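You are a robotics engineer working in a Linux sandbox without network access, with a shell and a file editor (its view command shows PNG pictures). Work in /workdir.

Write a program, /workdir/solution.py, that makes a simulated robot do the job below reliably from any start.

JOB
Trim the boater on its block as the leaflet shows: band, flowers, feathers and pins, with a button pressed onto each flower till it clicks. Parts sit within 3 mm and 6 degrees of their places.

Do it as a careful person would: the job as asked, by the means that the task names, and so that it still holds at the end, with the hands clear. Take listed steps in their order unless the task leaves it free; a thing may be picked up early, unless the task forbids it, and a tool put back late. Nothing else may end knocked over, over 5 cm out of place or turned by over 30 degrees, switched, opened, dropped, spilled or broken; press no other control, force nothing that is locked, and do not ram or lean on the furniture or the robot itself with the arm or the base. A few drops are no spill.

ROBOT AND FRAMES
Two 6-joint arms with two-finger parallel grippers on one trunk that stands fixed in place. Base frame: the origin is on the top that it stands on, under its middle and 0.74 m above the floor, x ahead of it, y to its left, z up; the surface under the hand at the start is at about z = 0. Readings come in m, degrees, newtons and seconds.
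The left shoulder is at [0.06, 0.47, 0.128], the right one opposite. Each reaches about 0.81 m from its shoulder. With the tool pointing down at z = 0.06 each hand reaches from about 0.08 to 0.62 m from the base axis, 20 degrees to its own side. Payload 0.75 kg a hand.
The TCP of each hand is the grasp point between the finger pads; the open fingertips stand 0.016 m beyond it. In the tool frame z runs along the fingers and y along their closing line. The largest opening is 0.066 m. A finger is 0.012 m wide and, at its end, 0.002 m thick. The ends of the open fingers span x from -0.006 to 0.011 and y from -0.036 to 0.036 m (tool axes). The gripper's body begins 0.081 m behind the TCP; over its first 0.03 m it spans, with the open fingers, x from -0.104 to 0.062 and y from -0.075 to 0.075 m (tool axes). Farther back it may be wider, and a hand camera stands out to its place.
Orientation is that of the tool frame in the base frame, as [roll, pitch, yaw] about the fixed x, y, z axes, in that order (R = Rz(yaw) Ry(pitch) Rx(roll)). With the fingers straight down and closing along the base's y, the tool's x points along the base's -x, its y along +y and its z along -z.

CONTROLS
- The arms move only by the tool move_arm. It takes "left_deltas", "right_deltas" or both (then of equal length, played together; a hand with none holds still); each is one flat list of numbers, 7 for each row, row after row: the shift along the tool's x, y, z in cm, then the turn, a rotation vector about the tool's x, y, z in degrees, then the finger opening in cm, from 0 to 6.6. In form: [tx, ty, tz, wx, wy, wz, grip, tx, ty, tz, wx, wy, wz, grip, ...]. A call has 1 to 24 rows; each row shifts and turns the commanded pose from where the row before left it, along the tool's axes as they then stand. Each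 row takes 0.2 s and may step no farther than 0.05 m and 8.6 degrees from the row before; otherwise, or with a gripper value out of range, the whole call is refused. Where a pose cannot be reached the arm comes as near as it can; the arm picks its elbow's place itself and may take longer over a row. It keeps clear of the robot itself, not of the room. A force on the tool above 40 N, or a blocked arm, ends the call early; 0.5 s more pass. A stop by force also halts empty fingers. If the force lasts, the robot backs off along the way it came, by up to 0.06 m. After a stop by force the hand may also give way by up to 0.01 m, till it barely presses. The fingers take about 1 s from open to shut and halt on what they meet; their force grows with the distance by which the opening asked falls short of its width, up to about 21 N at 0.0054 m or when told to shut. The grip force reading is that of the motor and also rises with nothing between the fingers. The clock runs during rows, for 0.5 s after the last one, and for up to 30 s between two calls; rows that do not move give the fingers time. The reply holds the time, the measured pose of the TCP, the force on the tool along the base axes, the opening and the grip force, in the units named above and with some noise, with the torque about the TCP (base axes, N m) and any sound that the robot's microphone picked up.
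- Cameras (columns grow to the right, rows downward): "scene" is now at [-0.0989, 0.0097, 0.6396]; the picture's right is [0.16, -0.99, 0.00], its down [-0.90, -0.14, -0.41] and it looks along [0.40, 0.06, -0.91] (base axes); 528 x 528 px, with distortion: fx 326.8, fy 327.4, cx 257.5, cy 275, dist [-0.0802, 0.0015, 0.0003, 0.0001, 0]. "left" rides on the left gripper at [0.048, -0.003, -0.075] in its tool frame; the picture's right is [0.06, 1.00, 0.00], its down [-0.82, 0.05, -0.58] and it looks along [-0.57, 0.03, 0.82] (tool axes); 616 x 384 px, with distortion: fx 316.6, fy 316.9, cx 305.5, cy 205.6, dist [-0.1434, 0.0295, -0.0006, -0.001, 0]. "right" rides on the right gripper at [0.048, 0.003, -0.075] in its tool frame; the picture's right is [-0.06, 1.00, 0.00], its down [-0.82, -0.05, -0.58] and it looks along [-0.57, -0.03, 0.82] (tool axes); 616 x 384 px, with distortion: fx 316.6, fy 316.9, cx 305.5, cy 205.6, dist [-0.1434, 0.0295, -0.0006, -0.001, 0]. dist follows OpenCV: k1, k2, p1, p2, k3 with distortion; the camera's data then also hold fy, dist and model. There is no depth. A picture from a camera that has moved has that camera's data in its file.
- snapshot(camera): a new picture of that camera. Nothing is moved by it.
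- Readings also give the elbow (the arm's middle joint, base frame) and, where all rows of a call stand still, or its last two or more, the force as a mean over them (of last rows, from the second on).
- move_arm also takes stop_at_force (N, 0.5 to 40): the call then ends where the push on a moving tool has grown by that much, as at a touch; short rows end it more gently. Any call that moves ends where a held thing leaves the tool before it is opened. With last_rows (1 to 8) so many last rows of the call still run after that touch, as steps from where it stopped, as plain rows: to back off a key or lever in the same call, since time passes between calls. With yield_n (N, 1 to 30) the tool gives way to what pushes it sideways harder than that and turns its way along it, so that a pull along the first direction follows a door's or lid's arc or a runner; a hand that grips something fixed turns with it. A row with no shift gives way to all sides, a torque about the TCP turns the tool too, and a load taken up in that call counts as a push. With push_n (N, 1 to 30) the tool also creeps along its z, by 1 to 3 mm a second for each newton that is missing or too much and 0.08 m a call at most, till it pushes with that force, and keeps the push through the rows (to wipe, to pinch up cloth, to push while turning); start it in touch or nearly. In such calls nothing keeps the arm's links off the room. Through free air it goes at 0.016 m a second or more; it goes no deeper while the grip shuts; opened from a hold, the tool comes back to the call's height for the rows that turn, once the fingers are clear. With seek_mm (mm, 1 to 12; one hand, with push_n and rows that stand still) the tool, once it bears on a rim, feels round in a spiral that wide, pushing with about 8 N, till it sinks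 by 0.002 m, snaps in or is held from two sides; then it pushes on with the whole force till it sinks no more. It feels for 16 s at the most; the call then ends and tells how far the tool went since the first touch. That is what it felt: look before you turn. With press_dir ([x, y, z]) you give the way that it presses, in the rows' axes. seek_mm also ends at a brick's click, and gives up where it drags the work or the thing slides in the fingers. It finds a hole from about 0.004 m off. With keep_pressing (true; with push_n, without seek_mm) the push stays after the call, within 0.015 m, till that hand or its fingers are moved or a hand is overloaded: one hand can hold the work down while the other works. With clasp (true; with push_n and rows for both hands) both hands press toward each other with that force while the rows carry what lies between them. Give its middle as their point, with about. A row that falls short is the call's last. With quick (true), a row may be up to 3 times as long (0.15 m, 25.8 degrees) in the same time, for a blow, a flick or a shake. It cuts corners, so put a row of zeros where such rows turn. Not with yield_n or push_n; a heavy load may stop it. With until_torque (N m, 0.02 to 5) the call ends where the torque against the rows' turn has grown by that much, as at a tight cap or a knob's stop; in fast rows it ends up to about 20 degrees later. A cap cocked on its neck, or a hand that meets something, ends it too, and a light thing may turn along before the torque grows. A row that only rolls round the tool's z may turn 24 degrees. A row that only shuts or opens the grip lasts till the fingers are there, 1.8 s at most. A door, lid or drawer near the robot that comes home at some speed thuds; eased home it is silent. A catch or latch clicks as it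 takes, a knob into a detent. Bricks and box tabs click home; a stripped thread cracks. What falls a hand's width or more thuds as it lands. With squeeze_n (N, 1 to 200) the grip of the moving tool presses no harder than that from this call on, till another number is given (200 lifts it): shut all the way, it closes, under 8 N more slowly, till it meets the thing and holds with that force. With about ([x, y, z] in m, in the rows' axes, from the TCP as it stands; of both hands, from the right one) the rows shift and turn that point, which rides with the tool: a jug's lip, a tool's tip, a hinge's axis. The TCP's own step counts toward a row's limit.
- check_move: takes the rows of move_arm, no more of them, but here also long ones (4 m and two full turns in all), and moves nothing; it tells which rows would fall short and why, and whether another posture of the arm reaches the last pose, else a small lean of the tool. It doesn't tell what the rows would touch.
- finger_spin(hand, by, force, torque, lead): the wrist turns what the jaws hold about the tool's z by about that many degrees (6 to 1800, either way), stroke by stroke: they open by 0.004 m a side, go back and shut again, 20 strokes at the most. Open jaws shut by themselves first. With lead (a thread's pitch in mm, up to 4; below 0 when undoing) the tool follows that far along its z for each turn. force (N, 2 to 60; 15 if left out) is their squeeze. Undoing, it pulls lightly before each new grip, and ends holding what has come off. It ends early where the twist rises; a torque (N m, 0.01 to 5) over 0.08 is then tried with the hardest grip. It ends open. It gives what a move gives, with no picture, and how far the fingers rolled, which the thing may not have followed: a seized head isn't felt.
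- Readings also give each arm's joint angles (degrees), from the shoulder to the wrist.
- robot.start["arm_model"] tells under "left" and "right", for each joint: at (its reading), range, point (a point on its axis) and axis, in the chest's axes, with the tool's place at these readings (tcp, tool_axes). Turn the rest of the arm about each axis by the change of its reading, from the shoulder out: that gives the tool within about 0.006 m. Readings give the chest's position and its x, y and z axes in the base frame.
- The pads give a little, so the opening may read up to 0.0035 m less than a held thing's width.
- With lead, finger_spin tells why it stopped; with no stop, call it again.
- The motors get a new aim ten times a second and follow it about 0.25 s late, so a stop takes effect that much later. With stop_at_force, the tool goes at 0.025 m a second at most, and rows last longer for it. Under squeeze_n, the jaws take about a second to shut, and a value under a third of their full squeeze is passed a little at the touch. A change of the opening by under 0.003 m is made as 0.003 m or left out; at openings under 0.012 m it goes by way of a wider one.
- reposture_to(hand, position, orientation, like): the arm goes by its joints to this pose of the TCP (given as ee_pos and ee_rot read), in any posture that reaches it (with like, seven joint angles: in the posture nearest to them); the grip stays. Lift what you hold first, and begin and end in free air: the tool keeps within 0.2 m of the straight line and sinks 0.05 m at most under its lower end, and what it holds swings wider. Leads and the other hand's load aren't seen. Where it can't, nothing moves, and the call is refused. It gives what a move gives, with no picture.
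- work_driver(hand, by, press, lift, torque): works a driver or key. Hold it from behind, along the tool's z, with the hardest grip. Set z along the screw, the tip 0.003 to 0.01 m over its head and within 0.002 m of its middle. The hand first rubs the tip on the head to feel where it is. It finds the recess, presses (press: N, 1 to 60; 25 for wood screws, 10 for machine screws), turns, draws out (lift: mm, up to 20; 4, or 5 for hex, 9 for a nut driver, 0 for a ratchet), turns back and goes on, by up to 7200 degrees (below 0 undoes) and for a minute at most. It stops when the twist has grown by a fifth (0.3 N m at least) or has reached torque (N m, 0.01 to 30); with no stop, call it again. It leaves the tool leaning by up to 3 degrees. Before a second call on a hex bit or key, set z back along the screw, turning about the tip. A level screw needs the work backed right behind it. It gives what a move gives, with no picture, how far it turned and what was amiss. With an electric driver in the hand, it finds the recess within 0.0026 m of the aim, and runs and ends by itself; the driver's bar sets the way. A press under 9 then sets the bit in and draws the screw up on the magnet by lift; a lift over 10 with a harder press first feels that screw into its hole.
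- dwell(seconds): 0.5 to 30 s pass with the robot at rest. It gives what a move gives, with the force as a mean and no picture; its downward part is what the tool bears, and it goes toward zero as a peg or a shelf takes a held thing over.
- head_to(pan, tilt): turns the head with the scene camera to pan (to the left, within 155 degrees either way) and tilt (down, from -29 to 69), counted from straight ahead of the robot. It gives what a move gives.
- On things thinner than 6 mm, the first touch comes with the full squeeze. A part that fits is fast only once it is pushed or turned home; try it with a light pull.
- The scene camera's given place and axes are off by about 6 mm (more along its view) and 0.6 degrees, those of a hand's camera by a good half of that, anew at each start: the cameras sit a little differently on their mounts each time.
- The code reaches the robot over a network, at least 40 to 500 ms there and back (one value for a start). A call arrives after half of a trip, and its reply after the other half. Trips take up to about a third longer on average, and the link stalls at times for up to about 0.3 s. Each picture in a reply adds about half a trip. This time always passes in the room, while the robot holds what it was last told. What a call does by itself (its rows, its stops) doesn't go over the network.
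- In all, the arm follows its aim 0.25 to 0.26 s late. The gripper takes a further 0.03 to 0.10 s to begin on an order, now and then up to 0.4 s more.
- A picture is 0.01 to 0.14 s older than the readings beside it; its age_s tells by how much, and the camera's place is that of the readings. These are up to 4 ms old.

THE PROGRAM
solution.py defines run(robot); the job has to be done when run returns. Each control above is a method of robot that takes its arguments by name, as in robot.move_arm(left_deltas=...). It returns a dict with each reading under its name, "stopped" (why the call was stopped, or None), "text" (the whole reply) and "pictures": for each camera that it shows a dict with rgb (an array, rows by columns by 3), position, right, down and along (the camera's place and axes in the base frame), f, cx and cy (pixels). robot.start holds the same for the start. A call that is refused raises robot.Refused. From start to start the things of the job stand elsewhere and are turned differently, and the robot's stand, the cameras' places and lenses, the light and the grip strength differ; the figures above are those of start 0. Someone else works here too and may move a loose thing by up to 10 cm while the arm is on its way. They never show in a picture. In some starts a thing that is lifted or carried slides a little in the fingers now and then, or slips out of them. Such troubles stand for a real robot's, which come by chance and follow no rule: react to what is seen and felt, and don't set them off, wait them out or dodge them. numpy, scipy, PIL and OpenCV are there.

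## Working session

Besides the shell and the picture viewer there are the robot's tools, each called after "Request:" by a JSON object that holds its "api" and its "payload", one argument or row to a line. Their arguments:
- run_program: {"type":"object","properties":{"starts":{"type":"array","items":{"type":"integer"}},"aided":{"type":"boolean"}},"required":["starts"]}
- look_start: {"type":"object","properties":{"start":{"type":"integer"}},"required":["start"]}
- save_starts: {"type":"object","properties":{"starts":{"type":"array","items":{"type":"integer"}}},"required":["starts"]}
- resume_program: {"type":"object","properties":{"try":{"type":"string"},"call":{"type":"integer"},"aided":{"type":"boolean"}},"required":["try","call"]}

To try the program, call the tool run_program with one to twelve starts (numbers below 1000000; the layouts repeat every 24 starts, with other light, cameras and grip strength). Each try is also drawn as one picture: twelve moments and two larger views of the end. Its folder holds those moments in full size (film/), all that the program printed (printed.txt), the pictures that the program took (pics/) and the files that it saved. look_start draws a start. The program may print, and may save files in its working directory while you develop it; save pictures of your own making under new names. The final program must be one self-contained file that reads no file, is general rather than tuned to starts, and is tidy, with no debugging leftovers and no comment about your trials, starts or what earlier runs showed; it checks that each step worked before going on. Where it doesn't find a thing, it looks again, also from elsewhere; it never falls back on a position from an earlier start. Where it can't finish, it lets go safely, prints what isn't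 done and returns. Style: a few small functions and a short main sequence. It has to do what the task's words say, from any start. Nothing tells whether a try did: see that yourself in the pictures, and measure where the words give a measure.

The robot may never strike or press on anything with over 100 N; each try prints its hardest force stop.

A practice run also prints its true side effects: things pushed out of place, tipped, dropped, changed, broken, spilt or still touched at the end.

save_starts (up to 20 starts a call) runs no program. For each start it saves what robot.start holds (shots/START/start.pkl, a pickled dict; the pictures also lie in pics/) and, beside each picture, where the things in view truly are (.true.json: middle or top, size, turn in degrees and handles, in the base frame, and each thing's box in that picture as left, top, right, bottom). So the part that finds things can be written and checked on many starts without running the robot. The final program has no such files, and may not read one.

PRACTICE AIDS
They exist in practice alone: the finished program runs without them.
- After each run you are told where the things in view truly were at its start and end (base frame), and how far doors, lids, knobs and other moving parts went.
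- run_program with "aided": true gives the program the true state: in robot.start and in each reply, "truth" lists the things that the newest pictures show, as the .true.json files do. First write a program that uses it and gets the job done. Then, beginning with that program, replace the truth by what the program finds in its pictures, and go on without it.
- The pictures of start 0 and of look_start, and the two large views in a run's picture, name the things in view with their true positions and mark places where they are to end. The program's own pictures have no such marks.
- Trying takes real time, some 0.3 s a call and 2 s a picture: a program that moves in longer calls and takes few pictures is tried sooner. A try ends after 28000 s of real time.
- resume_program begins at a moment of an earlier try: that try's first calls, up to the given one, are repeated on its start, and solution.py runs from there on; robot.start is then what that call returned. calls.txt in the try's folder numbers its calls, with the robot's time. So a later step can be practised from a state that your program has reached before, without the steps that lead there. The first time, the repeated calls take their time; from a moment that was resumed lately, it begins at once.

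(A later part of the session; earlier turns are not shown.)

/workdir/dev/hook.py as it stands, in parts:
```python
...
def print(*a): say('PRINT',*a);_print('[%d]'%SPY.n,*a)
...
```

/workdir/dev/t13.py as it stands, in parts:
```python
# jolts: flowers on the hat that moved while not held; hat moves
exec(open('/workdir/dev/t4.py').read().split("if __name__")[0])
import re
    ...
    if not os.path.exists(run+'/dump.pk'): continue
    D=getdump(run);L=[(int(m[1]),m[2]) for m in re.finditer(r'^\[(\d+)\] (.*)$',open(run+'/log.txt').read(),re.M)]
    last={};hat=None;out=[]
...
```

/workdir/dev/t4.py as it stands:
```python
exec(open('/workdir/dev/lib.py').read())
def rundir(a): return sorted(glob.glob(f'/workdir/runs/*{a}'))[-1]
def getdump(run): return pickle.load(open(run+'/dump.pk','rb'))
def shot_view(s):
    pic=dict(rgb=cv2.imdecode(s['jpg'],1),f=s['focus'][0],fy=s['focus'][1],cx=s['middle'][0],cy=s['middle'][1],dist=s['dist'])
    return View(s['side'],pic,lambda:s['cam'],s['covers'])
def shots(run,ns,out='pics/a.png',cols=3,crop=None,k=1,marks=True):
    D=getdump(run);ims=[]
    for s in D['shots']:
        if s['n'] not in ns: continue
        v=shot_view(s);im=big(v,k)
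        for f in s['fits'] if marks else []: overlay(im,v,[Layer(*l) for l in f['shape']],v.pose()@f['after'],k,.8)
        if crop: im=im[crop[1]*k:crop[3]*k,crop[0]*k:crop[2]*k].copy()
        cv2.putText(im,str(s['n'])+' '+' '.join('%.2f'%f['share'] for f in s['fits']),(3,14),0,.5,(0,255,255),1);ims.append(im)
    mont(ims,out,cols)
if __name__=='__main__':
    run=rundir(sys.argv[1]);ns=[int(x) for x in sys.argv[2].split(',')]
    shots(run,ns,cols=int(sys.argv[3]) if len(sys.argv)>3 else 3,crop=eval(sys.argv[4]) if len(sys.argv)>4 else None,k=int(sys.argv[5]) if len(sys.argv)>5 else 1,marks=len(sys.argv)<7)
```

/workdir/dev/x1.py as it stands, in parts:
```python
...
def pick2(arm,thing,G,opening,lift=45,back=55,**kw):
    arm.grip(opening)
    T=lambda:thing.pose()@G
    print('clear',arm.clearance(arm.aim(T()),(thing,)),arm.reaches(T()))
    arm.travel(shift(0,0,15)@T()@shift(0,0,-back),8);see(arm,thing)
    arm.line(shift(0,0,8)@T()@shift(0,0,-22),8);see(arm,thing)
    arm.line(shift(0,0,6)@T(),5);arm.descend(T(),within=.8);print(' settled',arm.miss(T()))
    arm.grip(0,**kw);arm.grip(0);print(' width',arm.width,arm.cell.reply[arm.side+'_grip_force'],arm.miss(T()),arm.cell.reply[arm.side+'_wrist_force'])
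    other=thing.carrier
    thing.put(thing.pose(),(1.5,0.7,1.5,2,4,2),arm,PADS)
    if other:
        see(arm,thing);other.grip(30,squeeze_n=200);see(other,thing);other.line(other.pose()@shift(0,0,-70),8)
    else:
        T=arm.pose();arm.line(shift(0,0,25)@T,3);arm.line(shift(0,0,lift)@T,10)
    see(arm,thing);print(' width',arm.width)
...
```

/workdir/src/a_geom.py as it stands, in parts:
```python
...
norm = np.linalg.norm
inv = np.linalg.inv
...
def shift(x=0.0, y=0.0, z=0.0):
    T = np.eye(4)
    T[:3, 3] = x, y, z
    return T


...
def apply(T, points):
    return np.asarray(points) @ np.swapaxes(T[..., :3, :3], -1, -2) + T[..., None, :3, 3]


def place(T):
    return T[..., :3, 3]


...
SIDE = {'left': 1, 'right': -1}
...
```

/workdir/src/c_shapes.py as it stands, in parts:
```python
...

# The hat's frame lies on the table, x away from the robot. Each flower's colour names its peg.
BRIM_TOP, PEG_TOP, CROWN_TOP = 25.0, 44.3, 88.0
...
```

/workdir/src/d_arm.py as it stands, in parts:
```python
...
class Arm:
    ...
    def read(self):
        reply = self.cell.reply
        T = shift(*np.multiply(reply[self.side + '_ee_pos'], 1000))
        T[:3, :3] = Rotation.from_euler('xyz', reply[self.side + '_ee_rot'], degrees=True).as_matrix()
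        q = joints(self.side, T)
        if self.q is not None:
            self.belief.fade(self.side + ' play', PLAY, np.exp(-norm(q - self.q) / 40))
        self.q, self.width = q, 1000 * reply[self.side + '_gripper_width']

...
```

View /workdir/pics/a.png

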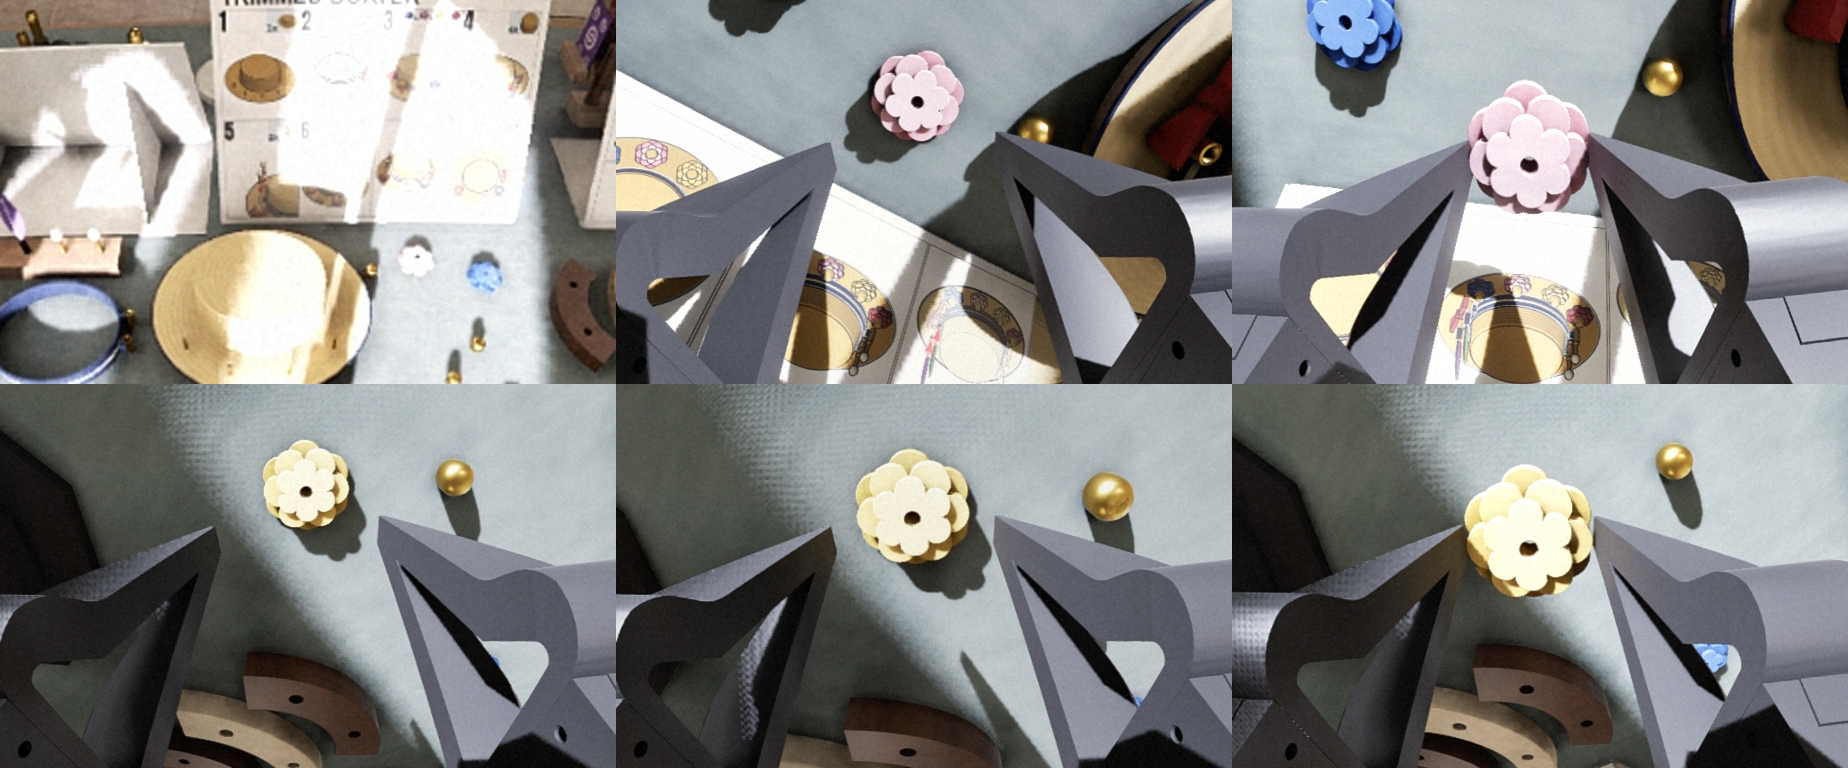

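```bash
cd /workdir; cat > dev/t14.py <<'P'
# true slides: jumps of a held part's true place in the (read) tool frame between calls
exec(open('/workdir/dev/t4.py').read().split("if __name__")[0])
import re
for run in sorted(glob.glob('/workdir/runs/'+sys.argv[1]+'_start*')):
    if not os.path.exists(run+'/dump.pk'): continue
    D=getdump(run);L=[(int(m[1]),m[2]) for m in re.finditer(r'^\[(\d+)\] (.*)$',open(run+'/log.txt').read(),re.M)]
    out=[];prev={}
    for n,name,kw,r in D['log']:
        for side in SIDE:
            if side+'_deltas' not in kw or not r.get('truth'): continue
            T=shift(*np.multiply(r[side+'_ee_pos'],1e3));T[:3,:3]=Rotation.from_euler('xyz',r[side+'_ee_rot'],degrees=True).as_matrix()
            held=r[side+'_grip_force']>1.5 and kw[side+'_deltas'][-1]==0 and r[side+'_gripper_width']>0.002
            part=([' '.join(l.split()[1:-3]) for k,l in L if k<n and l.startswith('GRIP')] or ['-'])[-1]
            key='button' if 'button' in part else 'pin' if 'pin' in part.split()[-1] else part.split()[0]
            c=[(apply(inv(T),[np.array(t['centre'])*1e3])[0],t) for t in r['truth'] if (key+' ' in t['name']+' ')]
            cur=min(c,key=lambda x:norm(x[0])) if c else None
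            if side in prev and cur and kw[side+'_deltas'][-1]==0 and prev[side][2]==part:
                d=cur[0]-prev[side][0]
                if norm(d)>3.2 and norm(prev[side][0])<(110 if key=='band' else 50) and prev[side][1]>(30 if norm(place(T)[:2]-(320,20))>140 else 95) : out.append('%d %s z%d %s'%(n,part.replace("flower's ",''),prev[side][1],d.astype(int)))
            prev.pop(side,None)
            if held and cur: prev[side]=(cur[0],T[2,3],part)
    print(run.split('/')[-1].replace('_start',':'),len(D['log']),re.sub(' +',' ',' | '.join(out))[:330])
P
python3 dev/t14.py '0[23]?'; grep -l slipped runs/*/printed.txt | tr '\n' ' '; grep -h slipped runs/*/printed.txt
```

```text
020:49 138 42 band z112 [11 2 9]
020:52 190 36 band z111 [3 0 6] | 50 band z94 [-3 -2 -3] | 67 band z45 [-9 -1 66]
020:57 243 34 band z95 [-2 -2 3] | 64 band z111 [-1 6 0]
020:62 70 
022:49 322 35 band z112 [11 3 8] | 82 first pin z155 [0 3 0] | 116 second pin z125 [0 3 0] | 172 green feather z229 [ 2 7 -6] | 243 purple feather z198 [3 3 1] | 261 purple feather z252 [2 2 0] | 262 purple feather z250 [ 0 5 -6]
022:59 335 64 band z148 [-2 -2 -1] | 65 band z146 [-3 -8 -5] | 110 first pin z151 [-7 -1 0] | 149 second pin z125 [-2 -2 0] | 184 green feather z261 [-3 1 1] | 185 green feather z259 [-7 0 -1] | 202 green feather z239 [-16 20 -24] | 203 green feather z184 [-2 -2 -1] | 204 green feather z210 [ 1 -6 1] | 214 green feather z64 [-3 0 -1] | 259
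022:61 339 34 band z94 [-6 6 3] | 64 band z107 [ 6 -4 0] | 109 first pin z149 [-3 1 0] | 193 green feather z151 [-1 -3 0] | 213 green feather z230 [-10 -16 12] | 214 green feather z178 [ 4 -1 1] | 215 green feather z234 [3 0 0] | 265 purple feather z157 [-3 -7 0] | 283 purple feather z252 [-3 -3 1] | 284 purple feather z247 [ -1 -13 13] | 
022:62 337 66 band z113 [3 2 5] | 113 first pin z151 [-3 4 0] | 147 second pin z129 [-4 0 0] | 184 green feather z173 [0 3 0] | 186 green feather z258 [-5 1 0] | 203 green feather z187 [11 9 -3] | 257 purple feather z169 [-8 4 0] | 276 purple feather z250 [3 1 1] | 277 purple feather z251 [ 5 10 -4]
026:50 596 42 band z99 [-10 5 1] | 95 red flower z152 [0 4 0] | 178 pink flower z152 [ 5 -3 0] | 214 blue flower z89 [-10 6 0] | 252 red button z153 [5 3 0] | 406 blue button z111 [ 4 -3 0] | 467 first pin z153 [2 0 2] | 509 second pin z130 [ 3 -1 1] | 592 green feather z245 [ -2 16 -12]
026:58 240 
026:59 498 64 band z149 [-3 -1 -1] | 65 band z147 [-3 -9 -5] | 198 pink flower z149 [-6 -5 -2] | 243 blue flower z92 [-2 -1 -2] | 280 red button z148 [ 3 6 -3] | 336 yellow button z147 [-1 3 -2] | 384 pink button z149 [-5 0 -3] | 435 blue button z58 [-1 4 0]
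026:61 516 33 band z94 [-6 6 2] | 66 band z108 [ 6 -4 3] | 158 yellow flower z113 [ 7 0 -1] | 198 pink flower z90 [-11 11 0] | 233 blue flower z86 [ 1 -6 0] | 272 red button z149 [ 6 -3 -1] | 325 yellow button z150 [ 8 6 -1] | 370 pink button z117 [ -9 -19 -11] | 371 pink button z98 [ 6 -6 -1]
027:100 680 37 band z110 [4 0 1] | 88 red flower z153 [-1 2 0] | 125 yellow flower z83 [ 0 -2 -3] | 277 red button z80 [ 1 0 -3] | 311 red button z149 [-4 2 0] | 375 yellow button z85 [ 0 0 -3] | 410 yellow button z83 [-4 0 0] | 458 pink button z154 [-1 -1 -3] | 642 green feather z256 [ 5 1 -1] | 656 green feather z250 [-1 -3 -2]
027:101 758 36 band z109 [-11 1 -4] | 86 red flower z94 [-2 2 0] | 88 red flower z254 [-2 2 0] | 89 red flower z253 [3 0 1] | 128 yellow flower z113 [3 3 5] | 167 pink flower z153 [-3 2 2] | 204 blue flower z78 [-6 11 5] | 241 red button z154 [4 2 4] | 290 yellow button z95 [1 0 3] | 337 pink button z112 [-1 2 2] | 451 first pin z150 [ 4 -1
027:102 693 33 band z93 [-2 -6 -2] | 64 band z110 [4 7 4] | 477 first pin z190 [-5 0 0] | 514 second pin z128 [-3 -2 0] | 556 green feather z252 [ 5 -3 -6] | 617 purple feather z159 [ 6 -4 -10] | 618 purple feather z132 [-6 -2 -3]
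027:103 696 69 band z153 [ 5 6 12] | 120 red flower z171 [ -1 -11 1] | 271 blue flower z174 [2 1 1] | 272 blue flower z175 [ 7 -3 0] | 310 red button z113 [-8 2 2] | 493 blue button z114 [ 3 -3 0] | 544 first pin z191 [ 1 -3 0] | 637 green feather z250 [ 1 -5 0]
027:104 773 295 red button z112 [2 2 0] | 392 yellow button z149 [1 2 0] | 647 green feather z252 [1 3 1] | 665 green feather z186 [ 1 10 -6] | 711 purple feather z183 [1 3 0] | 732 purple feather z256 [-3 0 0] | 733 purple feather z251 [-6 -7 3]
027:50 798 37 band z111 [-9 6 2] | 88 red flower z152 [0 4 0] | 167 pink flower z153 [ 5 -4 0] | 202 blue flower z89 [-11 6 1] | 249 red button z151 [-1 7 0] | 298 yellow button z152 [0 4 1] | 361 pink button z151 [-3 4 0] | 465 blue button z91 [7 2 0] | 514 first pin z152 [2 0 2] | 554 second pin z128 [ 3 -1 2] | 591 green feather z194 [ 
027:59 733 66 band z147 [-3 -3 -1] | 67 band z148 [-3 -8 -4] | 76 band z119 [0 0 4] | 157 yellow flower z149 [4 1 0] | 198 pink flower z149 [-6 -5 -1] | 238 blue flower z90 [-3 0 -2] | 276 red button z147 [ 5 8 -2] | 328 yellow button z148 [ 2 5 -3] | 376 pink button z148 [-4 0 -3] | 431 blue button z95 [-2 1 2] | 432 blue button z98 [ 0 -
027:61 284 43 band z185 [ -1 -32 -9] | 44 band z186 [18 10 0] | 45 band z187 [-4 -1 1] | 98 band z146 [ 0 -5 0] | 99 band z144 [ 5 -8 6] | 192 yellow flower z111 [5 7 0] | 211 yellow flower z41 [-36 -11 12]
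028:100 811 36 band z110 [3 0 1] | 97 red flower z145 [-2 2 0] | 141 yellow flower z88 [-1 0 -3] | 179 yellow flower z86 [ 6 4 -1] | 554 red button z87 [-2 0 -3] | 751 red button z150 [-2 1 0] | 790 red button z155 [ 3 -1 0]
028:103 781 73 band z150 [5 5 7] | 195 yellow flower z151 [7 2 2] | 302 red button z110 [-7 0 3] | 495 blue button z109 [ 4 -5 3] | 657 green feather z184 [ -3 -14 16] | 692 purple feather z241 [0 3 2] | 713 purple feather z249 [-4 -4 0] | 714 purple feather z247 [ 5 -7 16]
028:105 712 35 band z98 [-3 -2 0] | 69 band z202 [-3 3 0] | 117 red flower z112 [6 0 0] | 154 yellow flower z149 [3 1 0] | 191 pink flower z110 [-5 3 0] | 227 blue flower z85 [ 5 -10 0] | 302 red button z151 [-8 0 1] | 361 yellow button z154 [-3 -7 -5] | 452 blue button z88 [-2 3 0] | 594 green feather z221 [ 0 -10 7] | 629 purple feather z
028:106 727 35 band z249 [-1 3 1] | 36 band z250 [11 2 6] | 87 red flower z146 [-3 -1 0] | 121 yellow flower z110 [ 0 -5 0] | 160 pink flower z145 [ 2 1 -1] | 337 yellow button z150 [-2 -5 0] | 399 pink button z109 [ 5 -1 -1] | 452 blue button z143 [-1 3 0] | 577 green feather z179 [ 4 3 -2] | 596 green feather z186 [-9 0 -4] | 654 purple f
028:107 744 65 band z146 [-2 -3 -1] | 66 band z144 [-2 -8 -4] | 114 red flower z110 [ 1 -3 0] | 152 yellow flower z150 [ 4 0 -1] | 188 pink flower z148 [-6 -4 -1] | 224 blue flower z88 [-3 0 -2] | 267 red button z145 [ 4 7 -3] | 324 yellow button z144 [-2 1 -2] | 380 pink button z144 [-4 4 -3] | 431 blue button z97 [0 0 7] | 432 blue button
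028:59 728 66 band z147 [-2 -2 -1] | 67 band z147 [-3 -8 -6] | 117 red flower z111 [ 3 -2 -1] | 155 yellow flower z149 [4 0 0] | 193 pink flower z149 [-6 -5 -1] | 230 blue flower z91 [-2 0 -2] | 274 red button z147 [ 5 6 -3] | 331 yellow button z147 [-1 3 -2] | 384 pink button z148 [ 4 0 -3] | 437 blue button z56 [0 3 0] | 438 blue button 
028:61 300 34 band z92 [-5 5 2] | 66 band z109 [ 6 -4 0] | 152 yellow flower z113 [-5 -8 1] | 189 pink flower z89 [ 11 -10 0] | 222 blue flower z90 [-40 -5 77]
030:100 807 37 band z108 [4 0 2] | 132 yellow flower z85 [ 0 -3 -3] | 285 red button z83 [ 1 -1 -2] | 440 yellow button z82 [-4 0 -1] | 492 pink button z148 [-2 -2 -3] | 695 green feather z178 [-6 -6 -3] | 696 green feather z106 [1 2 3] | 733 purple feather z200 [ 3 -1 -2] | 751 purple feather z237 [0 0 3] | 752 purple feather z233 [-3 4 0]
030:108 676 42 band z98 [-5 0 -1] | 88 red flower z150 [3 4 1] | 193 blue flower z85 [-3 -1 0] | 283 yellow button z151 [-4 -1 1] | 327 pink button z111 [2 3 3] | 381 blue button z150 [ 4 0 -1] | 536 green feather z253 [-5 0 -1] | 554 green feather z192 [ 2 5 -4] | 590 purple feather z167 [-5 1 0] | 607 purple feather z252 [-1 3 -5]
030:110 857 66 band z98 [2 4 5] | 116 red flower z160 [ 2 -5 -2] | 210 pink flower z113 [ 8 -11 0] | 291 red button z108 [-2 -7 0] | 380 yellow button z114 [-11 6 1] | 430 pink button z151 [ 0 -4 0] | 550 first pin z150 [-3 3 0] | 584 second pin z127 [-3 0 0] | 622 green feather z172 [0 3 0] | 624 green feather z258 [-2 3 0] | 643 green fea
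030:111 614 34 band z97 [0 7 2]
030:112 763 34 band z99 [14 -7 2] | 83 red flower z146 [-10 0 0] | 446 blue button z177 [3 0 1] | 507 first pin z191 [-3 1 0] | 582 green feather z171 [ 7 -4 -2] | 599 green feather z181 [-1 -4 5] | 669 purple feather z198 [7 0 0] | 687 purple feather z251 [ 2 -2 5]
030:113 903 35 band z95 [-6 0 -4] | 85 red flower z148 [ 2 -3 -3] | 155 yellow flower z149 [ 2 3 -2] | 193 pink flower z148 [-1 5 -1] | 270 red button z89 [ 0 1 -3] | 363 yellow button z146 [ 0 0 -4]
030:114 759 43 band z247 [-1 -3 -4] | 91 red flower z111 [-2 -2 0] | 160 yellow flower z112 [-3 -3 0] | 270 red button z147 [1 3 0] | 355 yellow button z248 [ 5 -1 0] | 410 pink button z151 [0 4 0] | 557 second pin z150 [ 1 -2 0] | 593 green feather z173 [ 0 -3 0] | 613 green feather z186 [-4 -7 6] | 671 purple feather z251 [ 0 -6 7]
030:115 810 34 band z149 [7 2 1] | 315 red button z110 [ 1 -1 3] | 449 pink button z152 [1 3 1] | 663 green feather z171 [ 4 -1 -2] | 681 green feather z185 [ 4 -2 2] | 737 purple feather z244 [ 4 1 -1] | 756 purple feather z253 [5 0 4]
030:116 708 32 band z35 [ 1 -2 1] | 34 band z96 [-6 -5 -6] | 330 yellow button z153 [0 7 0] | 558 green feather z143 [-1 -3 0] | 560 green feather z235 [5 0 1] | 577 green feather z190 [ 4 5 -5] | 613 purple feather z186 [ 0 -3 0] | 614 purple feather z187 [ 3 -2 -1] | 635 purple feather z251 [ 2 4 -1]
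030:58 559 45 band z190 [8 8 7] | 95 red flower z146 [-3 -1 0]
runs/027_start61/printed.txt [214] the yellow flower has slipped; trying again
```

```bash
cd /workdir && wc -l src/* && cat src/a_geom.py src/b_vision.py
```

```text
  106 src/a_geom.py
  218 src/b_vision.py
  144 src/c_shapes.py
  327 src/d_arm.py
  170 src/e_survey.py
  111 src/f_parts.py
  136 src/g_plan.py
  441 src/h_work.py
 1653 total
"""Trim a boater as its leaflet shows: band, flowers, press buttons, pins, feathers.

Lengths are in millimetres, angles in degrees, poses are 4 x 4 matrices. The arms' readings
are some degrees off, so every picture is used to refine one joint estimate of the arms' errors
and of the parts' poses, by laying the parts' known outlines on the edges in the picture.
"""
from collections import namedtuple
from contextlib import suppress

import cv2
import numpy as np
from scipy.spatial import ConvexHull
from scipy.spatial.transform import Rotation

norm = np.linalg.norm
inv = np.linalg.inv


# ---------------------------------------------------------------- geometry

def shift(x=0.0, y=0.0, z=0.0):
    T = np.eye(4)
    T[:3, 3] = x, y, z
    return T


def turn(axis, degrees):
    """Rotation about 'x', 'y' or 'z'; an array of angles gives a stack of poses."""
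    i, j = {'x': (1, 2), 'y': (2, 0), 'z': (0, 1)}[axis]
    a = np.radians(degrees)
    T = np.tile(np.eye(4), np.shape(a) + (1, 1))
    T[..., i, i] = T[..., j, j] = np.cos(a)
    T[..., j, i], T[..., i, j] = np.sin(a), -np.sin(a)
    return T


def from_step(step):
    """Pose from a shift and a rotation vector."""
    T = shift(*step[:3])
    T[:3, :3] = cv2.Rodrigues(np.radians(step[3:]).astype(float))[0]
    return T


def to_step(T):
    return np.r_[T[:3, 3], Rotation.from_matrix(T[:3, :3]).as_rotvec(degrees=True)]


def apply(T, points):
    return np.asarray(points) @ np.swapaxes(T[..., :3, :3], -1, -2) + T[..., None, :3, 3]


def place(T):
    return T[..., :3, 3]


def heading(T):
    return np.degrees(np.arctan2(T[1, 0], T[0, 0]))


def wrap(angle, period=360):
    return (angle + period / 2) % period - period / 2


def hand_pose(point, yaw, tilt=0.0, roll=0.0):
    """Fingers down, then swung by tilt toward yaw; at roll 0 the camera trails behind them."""
    return shift(*point) @ turn('z', yaw) @ turn('y', 180 - tilt) @ turn('z', roll)


# ---------------------------------------------------------------- kinematics

SIDE = {'left': 1, 'right': -1}
JOINT_RANGE = np.array([[-170, 170], [-100, 66], [18, 172], [-170, 170], [12, 122], [-170, 170]])
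UPPER_ARM, FOREARM, HAND = np.hypot(59.5, 300), 300.0, 200.0


def shoulder(side):
    return shift(60, 470 * SIDE[side], 128)


def links(side, q):
    """Poses of elbow and tool for one set of joint angles or a stack of them."""
    q = np.asarray(q).T
    elbow = (shoulder(side) @ turn('z', q[0]) @ turn('y', q[1]) @ shift(59.5, 0, 300)
             @ turn('y', q[2] - 90))
    wrist = elbow @ shift(FOREARM) @ turn('x', q[3]) @ turn('y', q[4]) @ turn('x', q[5])
    return elbow, wrist @ shift(HAND) @ turn('y', 90)


def joints(side, T):
    """Joint angles for one tool pose or a stack; out of reach they are those of the stretched arm."""
    w = place(T) - HAND * T[..., :3, 2] - place(shoulder(side))
    d, a, b = norm(w, axis=-1), UPPER_ARM, FOREARM
    at_shoulder, at_elbow = np.degrees(np.arccos(np.clip(
        [(a * a + d * d - b * b) / (2 * a * d), (a * a + b * b - d * d) / (2 * a * b)], -1, 1)))
    waist = np.degrees(np.arctan2(w[..., 1], w[..., 0]))
    lift = 78.78 - np.degrees(np.arcsin(w[..., 2] / d)) - at_shoulder
    bend = 191.22 - at_elbow
    M = np.moveaxis(turn('y', 90 - lift - bend) @ turn('z', -waist) @ T @ turn('y', -90), (-2, -1), (0, 1))
    wrist = np.arctan2([M[1, 0], np.hypot(M[1, 0], M[2, 0]), M[0, 1]], [-M[2, 0], M[0, 0], M[0, 2]])
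    return np.stack([waist, lift, bend, *np.degrees(wrist)], -1)


def joint_margin(q):
    return np.minimum(q - JOINT_RANGE[:, 0], JOINT_RANGE[:, 1] - q).min(-1)


# ---------------------------------------------------------------- estimation

class Belief:
    """A joint Gaussian over named blocks of small corrections."""

    def __init__(self):
        self.mean, self.cov, self.slots = np.zeros(0), np.zeros((0, 0)), {}

    def __getitem__(self, name):
        return self.mean[self.slots[name]]

    def fade(self, name, sigma, keep=0.0):
        """Add a block, or let it drift: it keeps that share and tends to a spread of sigma."""
        if name not in self.slots:
            self.slots[name] = np.arange(len(sigma)) + len(self.mean)
            self.mean, self.cov = np.pad(self.mean, (0, len(sigma))), np.pad(self.cov, (0, len(sigma)))
        k = self.slots[name]
        self.mean[k] *= keep
        self.cov[k] *= keep
        self.cov[:, k] *= keep
        self.cov[k, k] += np.square(sigma) * (1 - keep * keep)

    def loosen(self, name, sigma):
        k = self.slots[name]
        self.cov[k, k] += np.square(sigma)

    def slope(self, pose):
        """pose() and its derivative by every correction, as steps in its own frame."""
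        T, J = pose(), np.zeros((6, len(self.mean)))
        back = inv(T)
        for k in range(len(self.mean)):
            self.mean[k] += 1e-3
            D = back @ pose()
            self.mean[k] -= 1e-3
            J[:, k] = np.r_[place(D), np.degrees([D[2, 1], D[0, 2], D[1, 0]])] / 1e-3
        return T, J


class View:
    """A picture, with a function that gives its camera's believed pose."""

    def __init__(self, camera, picture, pose, covers=()):
        self.camera = camera
        self.rgb, self.pose, self.covers = picture['rgb'].astype(np.float32), pose, covers
        self.focus = np.array([picture['f'], picture.get('fy', picture['f'])])
        self.middle = np.array([picture['cx'], picture['cy']])
        self.dist = np.array(picture.get('dist', np.zeros(5)), float)
        self.size = np.array(self.rgb.shape[1::-1])

    def pixels(self, points):
        """Pixels of points that are given in the camera's frame."""
        xy = np.clip(points[..., :2] / np.maximum(points[..., 2:], 1), -1.6, 1.6)
        k1, k2, p1, p2 = self.dist[:4]
        r2 = (xy * xy).sum(-1, keepdims=True)
        xy = xy * (1 + k1 * r2 + k2 * r2 * r2 + 2 * (xy @ [p2, p1])[..., None]) + r2 * [p2, p1]
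        return xy * self.focus + self.middle

    def project(self, points):
        return self.pixels(apply(inv(self.pose()), points))

    def on_plane(self, pixels, height):
        """The points at that height which show at these pixels."""
        xy = (np.reshape(pixels, (-1, 1, 2)) - self.middle) / self.focus
        xy = cv2.undistortPoints(xy, np.eye(3), self.dist)[:, 0]
        T = self.pose()
        rays = np.c_[xy, np.ones(len(xy))] @ T[:3, :3].T
        return place(T) + rays * (height - T[2, 3]) / np.minimum(rays[:, 2:], -1e-3)

    def colours(self, pixels):
        p = pixels.astype(np.float32)
        return cv2.remap(self.rgb, p[..., 0], p[..., 1], cv2.INTER_LINEAR, borderMode=cv2.BORDER_REPLICATE)


# A shape is a list of layers, the foremost first. A layer is the union of convex pieces (point
# clouds) or, if it is a hole, what they have in common. tint is a colour direction, or either of
# two, in which its inside outshines its outside; or ANY; or HIDES, if it only covers those behind.
# A layer that is nearly round is not trusted to tell the yaw.
Layer = namedtuple('Layer', 'tint pieces hole round', defaults=[False, False])
Outline = namedtuple('Outline', 'points normals tints layers')
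ANY, HIDES = (0, 0, 0), None


def silhouette(piece):
    """Corners of a convex piece's silhouette (camera frame) and its sides' outward normals."""
    piece = piece[piece[:, 2] > 10]
    xy = (piece[:, :2] / piece[:, 2:]).astype(np.float32)
    order = cv2.convexHull(xy, returnPoints=False)[:, 0] if len(xy) > 2 else []
    if len(order) < 3:
        return None
    corners = piece[np.r_[order, order[0]]]
    flat = corners[:, :2] / corners[:, 2:]
    sides = np.diff(flat, axis=0)
    lengths = norm(sides, axis=1) + 1e-12
    return corners, flat, sides[:, ::-1] * [1, -1] / lengths[:, None], lengths


def outside(hull, points):
    """How far points lie outside a silhouette, in focal lengths."""
    _, flat, normals, _ = hull
    return (points[:, :2] / points[:, 2:] @ normals.T - (flat[:-1] * normals).sum(1)).max(1)


def outline(view, shape, T):
    """Points along the edges of a shape that has the pose T in the camera's frame, as far as
    neither the shape itself nor the view's covers hide them."""
    pixel = 1 / view.focus[0]
    front, found = [h for h in map(silhouette, view.covers) if h], []
    for number, layer in enumerate(shape):
        hulls = [h for h in (silhouette(apply(T, p)) for p in layer.pieces) if h]
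        for hull in hulls if layer.tint is not HIDES else ():
            corners, _, normals, lengths = hull
            arc = np.r_[0, np.cumsum(lengths)]
            count = int(np.clip(arc[-1] / (4 * pixel), 10, 3000))
            along = np.interp((np.arange(count) + 0.5) / count * arc[-1], arc, np.arange(len(arc)))
            k = along.astype(int)
            points = corners[k] + (along - k)[:, None] * (corners[k + 1] - corners[k])
            shown = np.flatnonzero((abs(view.pixels(points) - view.size / 2) < view.size / 2 - 4).all(1))
            shown = shown[::1 + len(shown) // 150]
            points, k, seen = points[shown], k[shown], np.full(len(shown), True)
            for other in front:
                seen &= outside(other, points) > 2.5 * pixel
            for other in hulls:
                if other is not hull:
                    seen &= outside(other, points) * (-1 if layer.hole else 1) > 0.5 * pixel
            found.append((points[seen], normals[k][seen], np.broadcast_to(layer.tint, (seen.sum(), 2, 3)),
                          np.full(seen.sum(), number)))
        front += [] if layer.hole else hulls
    return Outline(*map(np.concatenate, zip(*found))) if found else Outline([], [], [], [])


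def contrast(inside, beyond, tints):
    """Strength of the edges between these colours, relative to their brightness."""
    step = inside - beyond
    signed = (step[..., None, :] * tints).sum(-1).max(-1)
    strength = np.where(tints.any((-2, -1)), signed, norm(step, axis=-1) / np.sqrt(3))
    return strength / (20 + (inside + beyond).mean(-1) / 2)


def edge_offsets(view, edges, reach):
    """Distance along each normal to the best edge within reach pixels, and its strength."""
    steps = np.arange(-reach - 1.5, reach + 1.6, 0.5)
    across = view.pixels(edges.points)[:, None] + steps[:, None] * edges.normals[:, None]
    sideways = edges.normals[:, None, ::-1] * [1, -1]
    profile = sum(view.colours(across + k * sideways) for k in (-1, 0, 1)) / 3
    mean = profile.mean(1, keepdims=True)
    half = (profile[:, :-4] - profile[:, 4:]) / 2
    strength, steps = contrast(mean + half, mean - half, edges.tints[:, None]), steps[2:-2]
    before, here, after = strength[:, :-2], strength[:, 1:-1], strength[:, 2:]
    peaks = np.where((here >= before) & (here > after), here, 0)
    best = np.arange(len(peaks)), np.argmax(peaks * np.exp(-(steps[1:-1] / reach) ** 2), 1)
    curve = np.minimum(before - 2 * here + after, -1e-9)[best]
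    return steps[1:-1][best[1]] + np.clip(0.25 * (before - after)[best] / curve, -0.5, 0.5), peaks[best]


def edge_scores(view, at, out, tints):
    """How much, up to 1, these pixels look like edges that run square to `out`."""
    along = out[:, ::-1] * [1, -1]
    score = contrast(view.colours(at - out), view.colours(at + out), tints)
    score -= contrast(view.colours(at - along), view.colours(at + along), np.array([ANY]))
    return np.clip(score / 0.25, -0.2, 1)


def best_shift(view, edges, spread):
    """The shift in the picture, of that covariance, that puts an outline on the most edges."""
    reach = np.clip(3 * np.sqrt(np.diag(spread)), 2, 60)
    grid = np.stack(np.meshgrid(*(np.arange(-r, r + 1, 1.5) for r in reach)), -1).reshape(-1, 2)
    points, normals, tints, _ = (field[::1 + len(field) // 90] for field in edges)
    score = edge_scores(view, view.pixels(points) + grid[:, None], 1.5 * normals, tints).mean(1)
    return grid[np.argmax(score - 0.006 * (grid @ inv(spread + np.eye(2)) * grid).sum(1))]


def pixel_slopes(view, points, T):
    """Derivatives of the points' pixels by a step of the pose T that carries them."""
    steps = [T @ from_step(1e-2 * unit) @ inv(T) for unit in np.eye(6)]
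    return np.stack([view.pixels(apply(S, points)) - view.pixels(points) for S in steps], -1) / 1e-2


def fit(belief, view, shape, pose, least=0.5, hidden=None):
    """Lay a shape, believed at pose(), on the picture and return the share of its outline that
    was found. The belief is updated only if that share is at least `least`."""
    def relative():
        return inv(view.pose()) @ pose()

    prior, share = belief.mean.copy(), 0.0
    for stage, reach in enumerate((None, 10, 10, 7, 5, 3.5, 2.5, 2)):
        T, J = belief.slope(relative) if stage in (0, 3) else (relative(), J)
        edges = outline(view, shape, T)
        if hidden and len(edges.points):
            seen = ~hidden(apply(view.pose(), edges.points), place(view.pose()))
            edges = Outline(*(field[seen] for field in edges))
        if len(edges.points) < 8:
            share = 0.0
            break
        slopes, spread = pixel_slopes(view, edges.points, T), J @ belief.cov @ J.T
        slopes[np.array([layer.round for layer in shape])[edges.layers], :, 5] = 0
        if reach is None:
            A = slopes.mean(0)
            W, miss = np.eye(2), best_shift(view, edges, A @ spread @ A.T)
        else:
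            A = (edges.normals[:, :, None] * slopes).sum(1)
            reach = min(reach, 2 + 3 * np.sqrt((A @ spread * A).sum(1).max()))
            miss, strength = edge_offsets(view, edges, np.ceil(2 * reach) / 2)
            weight = np.clip(strength / 0.1 - 0.3, 0, 1) / (1 + (2 * miss / reach) ** 2) ** 2
            share = np.mean((strength > 0.05) & (abs(miss) < 1.2))
            W = np.diag(weight * min(1, 40 / len(miss)) / 0.4 ** 2)
            for number in set(edges.layers):    # blur makes a whole layer look a little fat or thin
                w = W @ (edges.layers == number)
                W = W - np.outer(w, w) / (w[edges.layers == number].sum() + 1 / 0.3 ** 2)
        gain = belief.cov @ J.T @ inv(np.eye(6) + A.T @ W @ A @ spread) @ A.T @ W
        belief.mean = prior + gain @ (miss + A @ J @ (belief.mean - prior))
    if share < least or not share:
        belief.mean = prior
    else:
        cov = belief.cov - gain @ A @ J @ belief.cov
        belief.cov = (cov + cov.T) / 2
    return share
```

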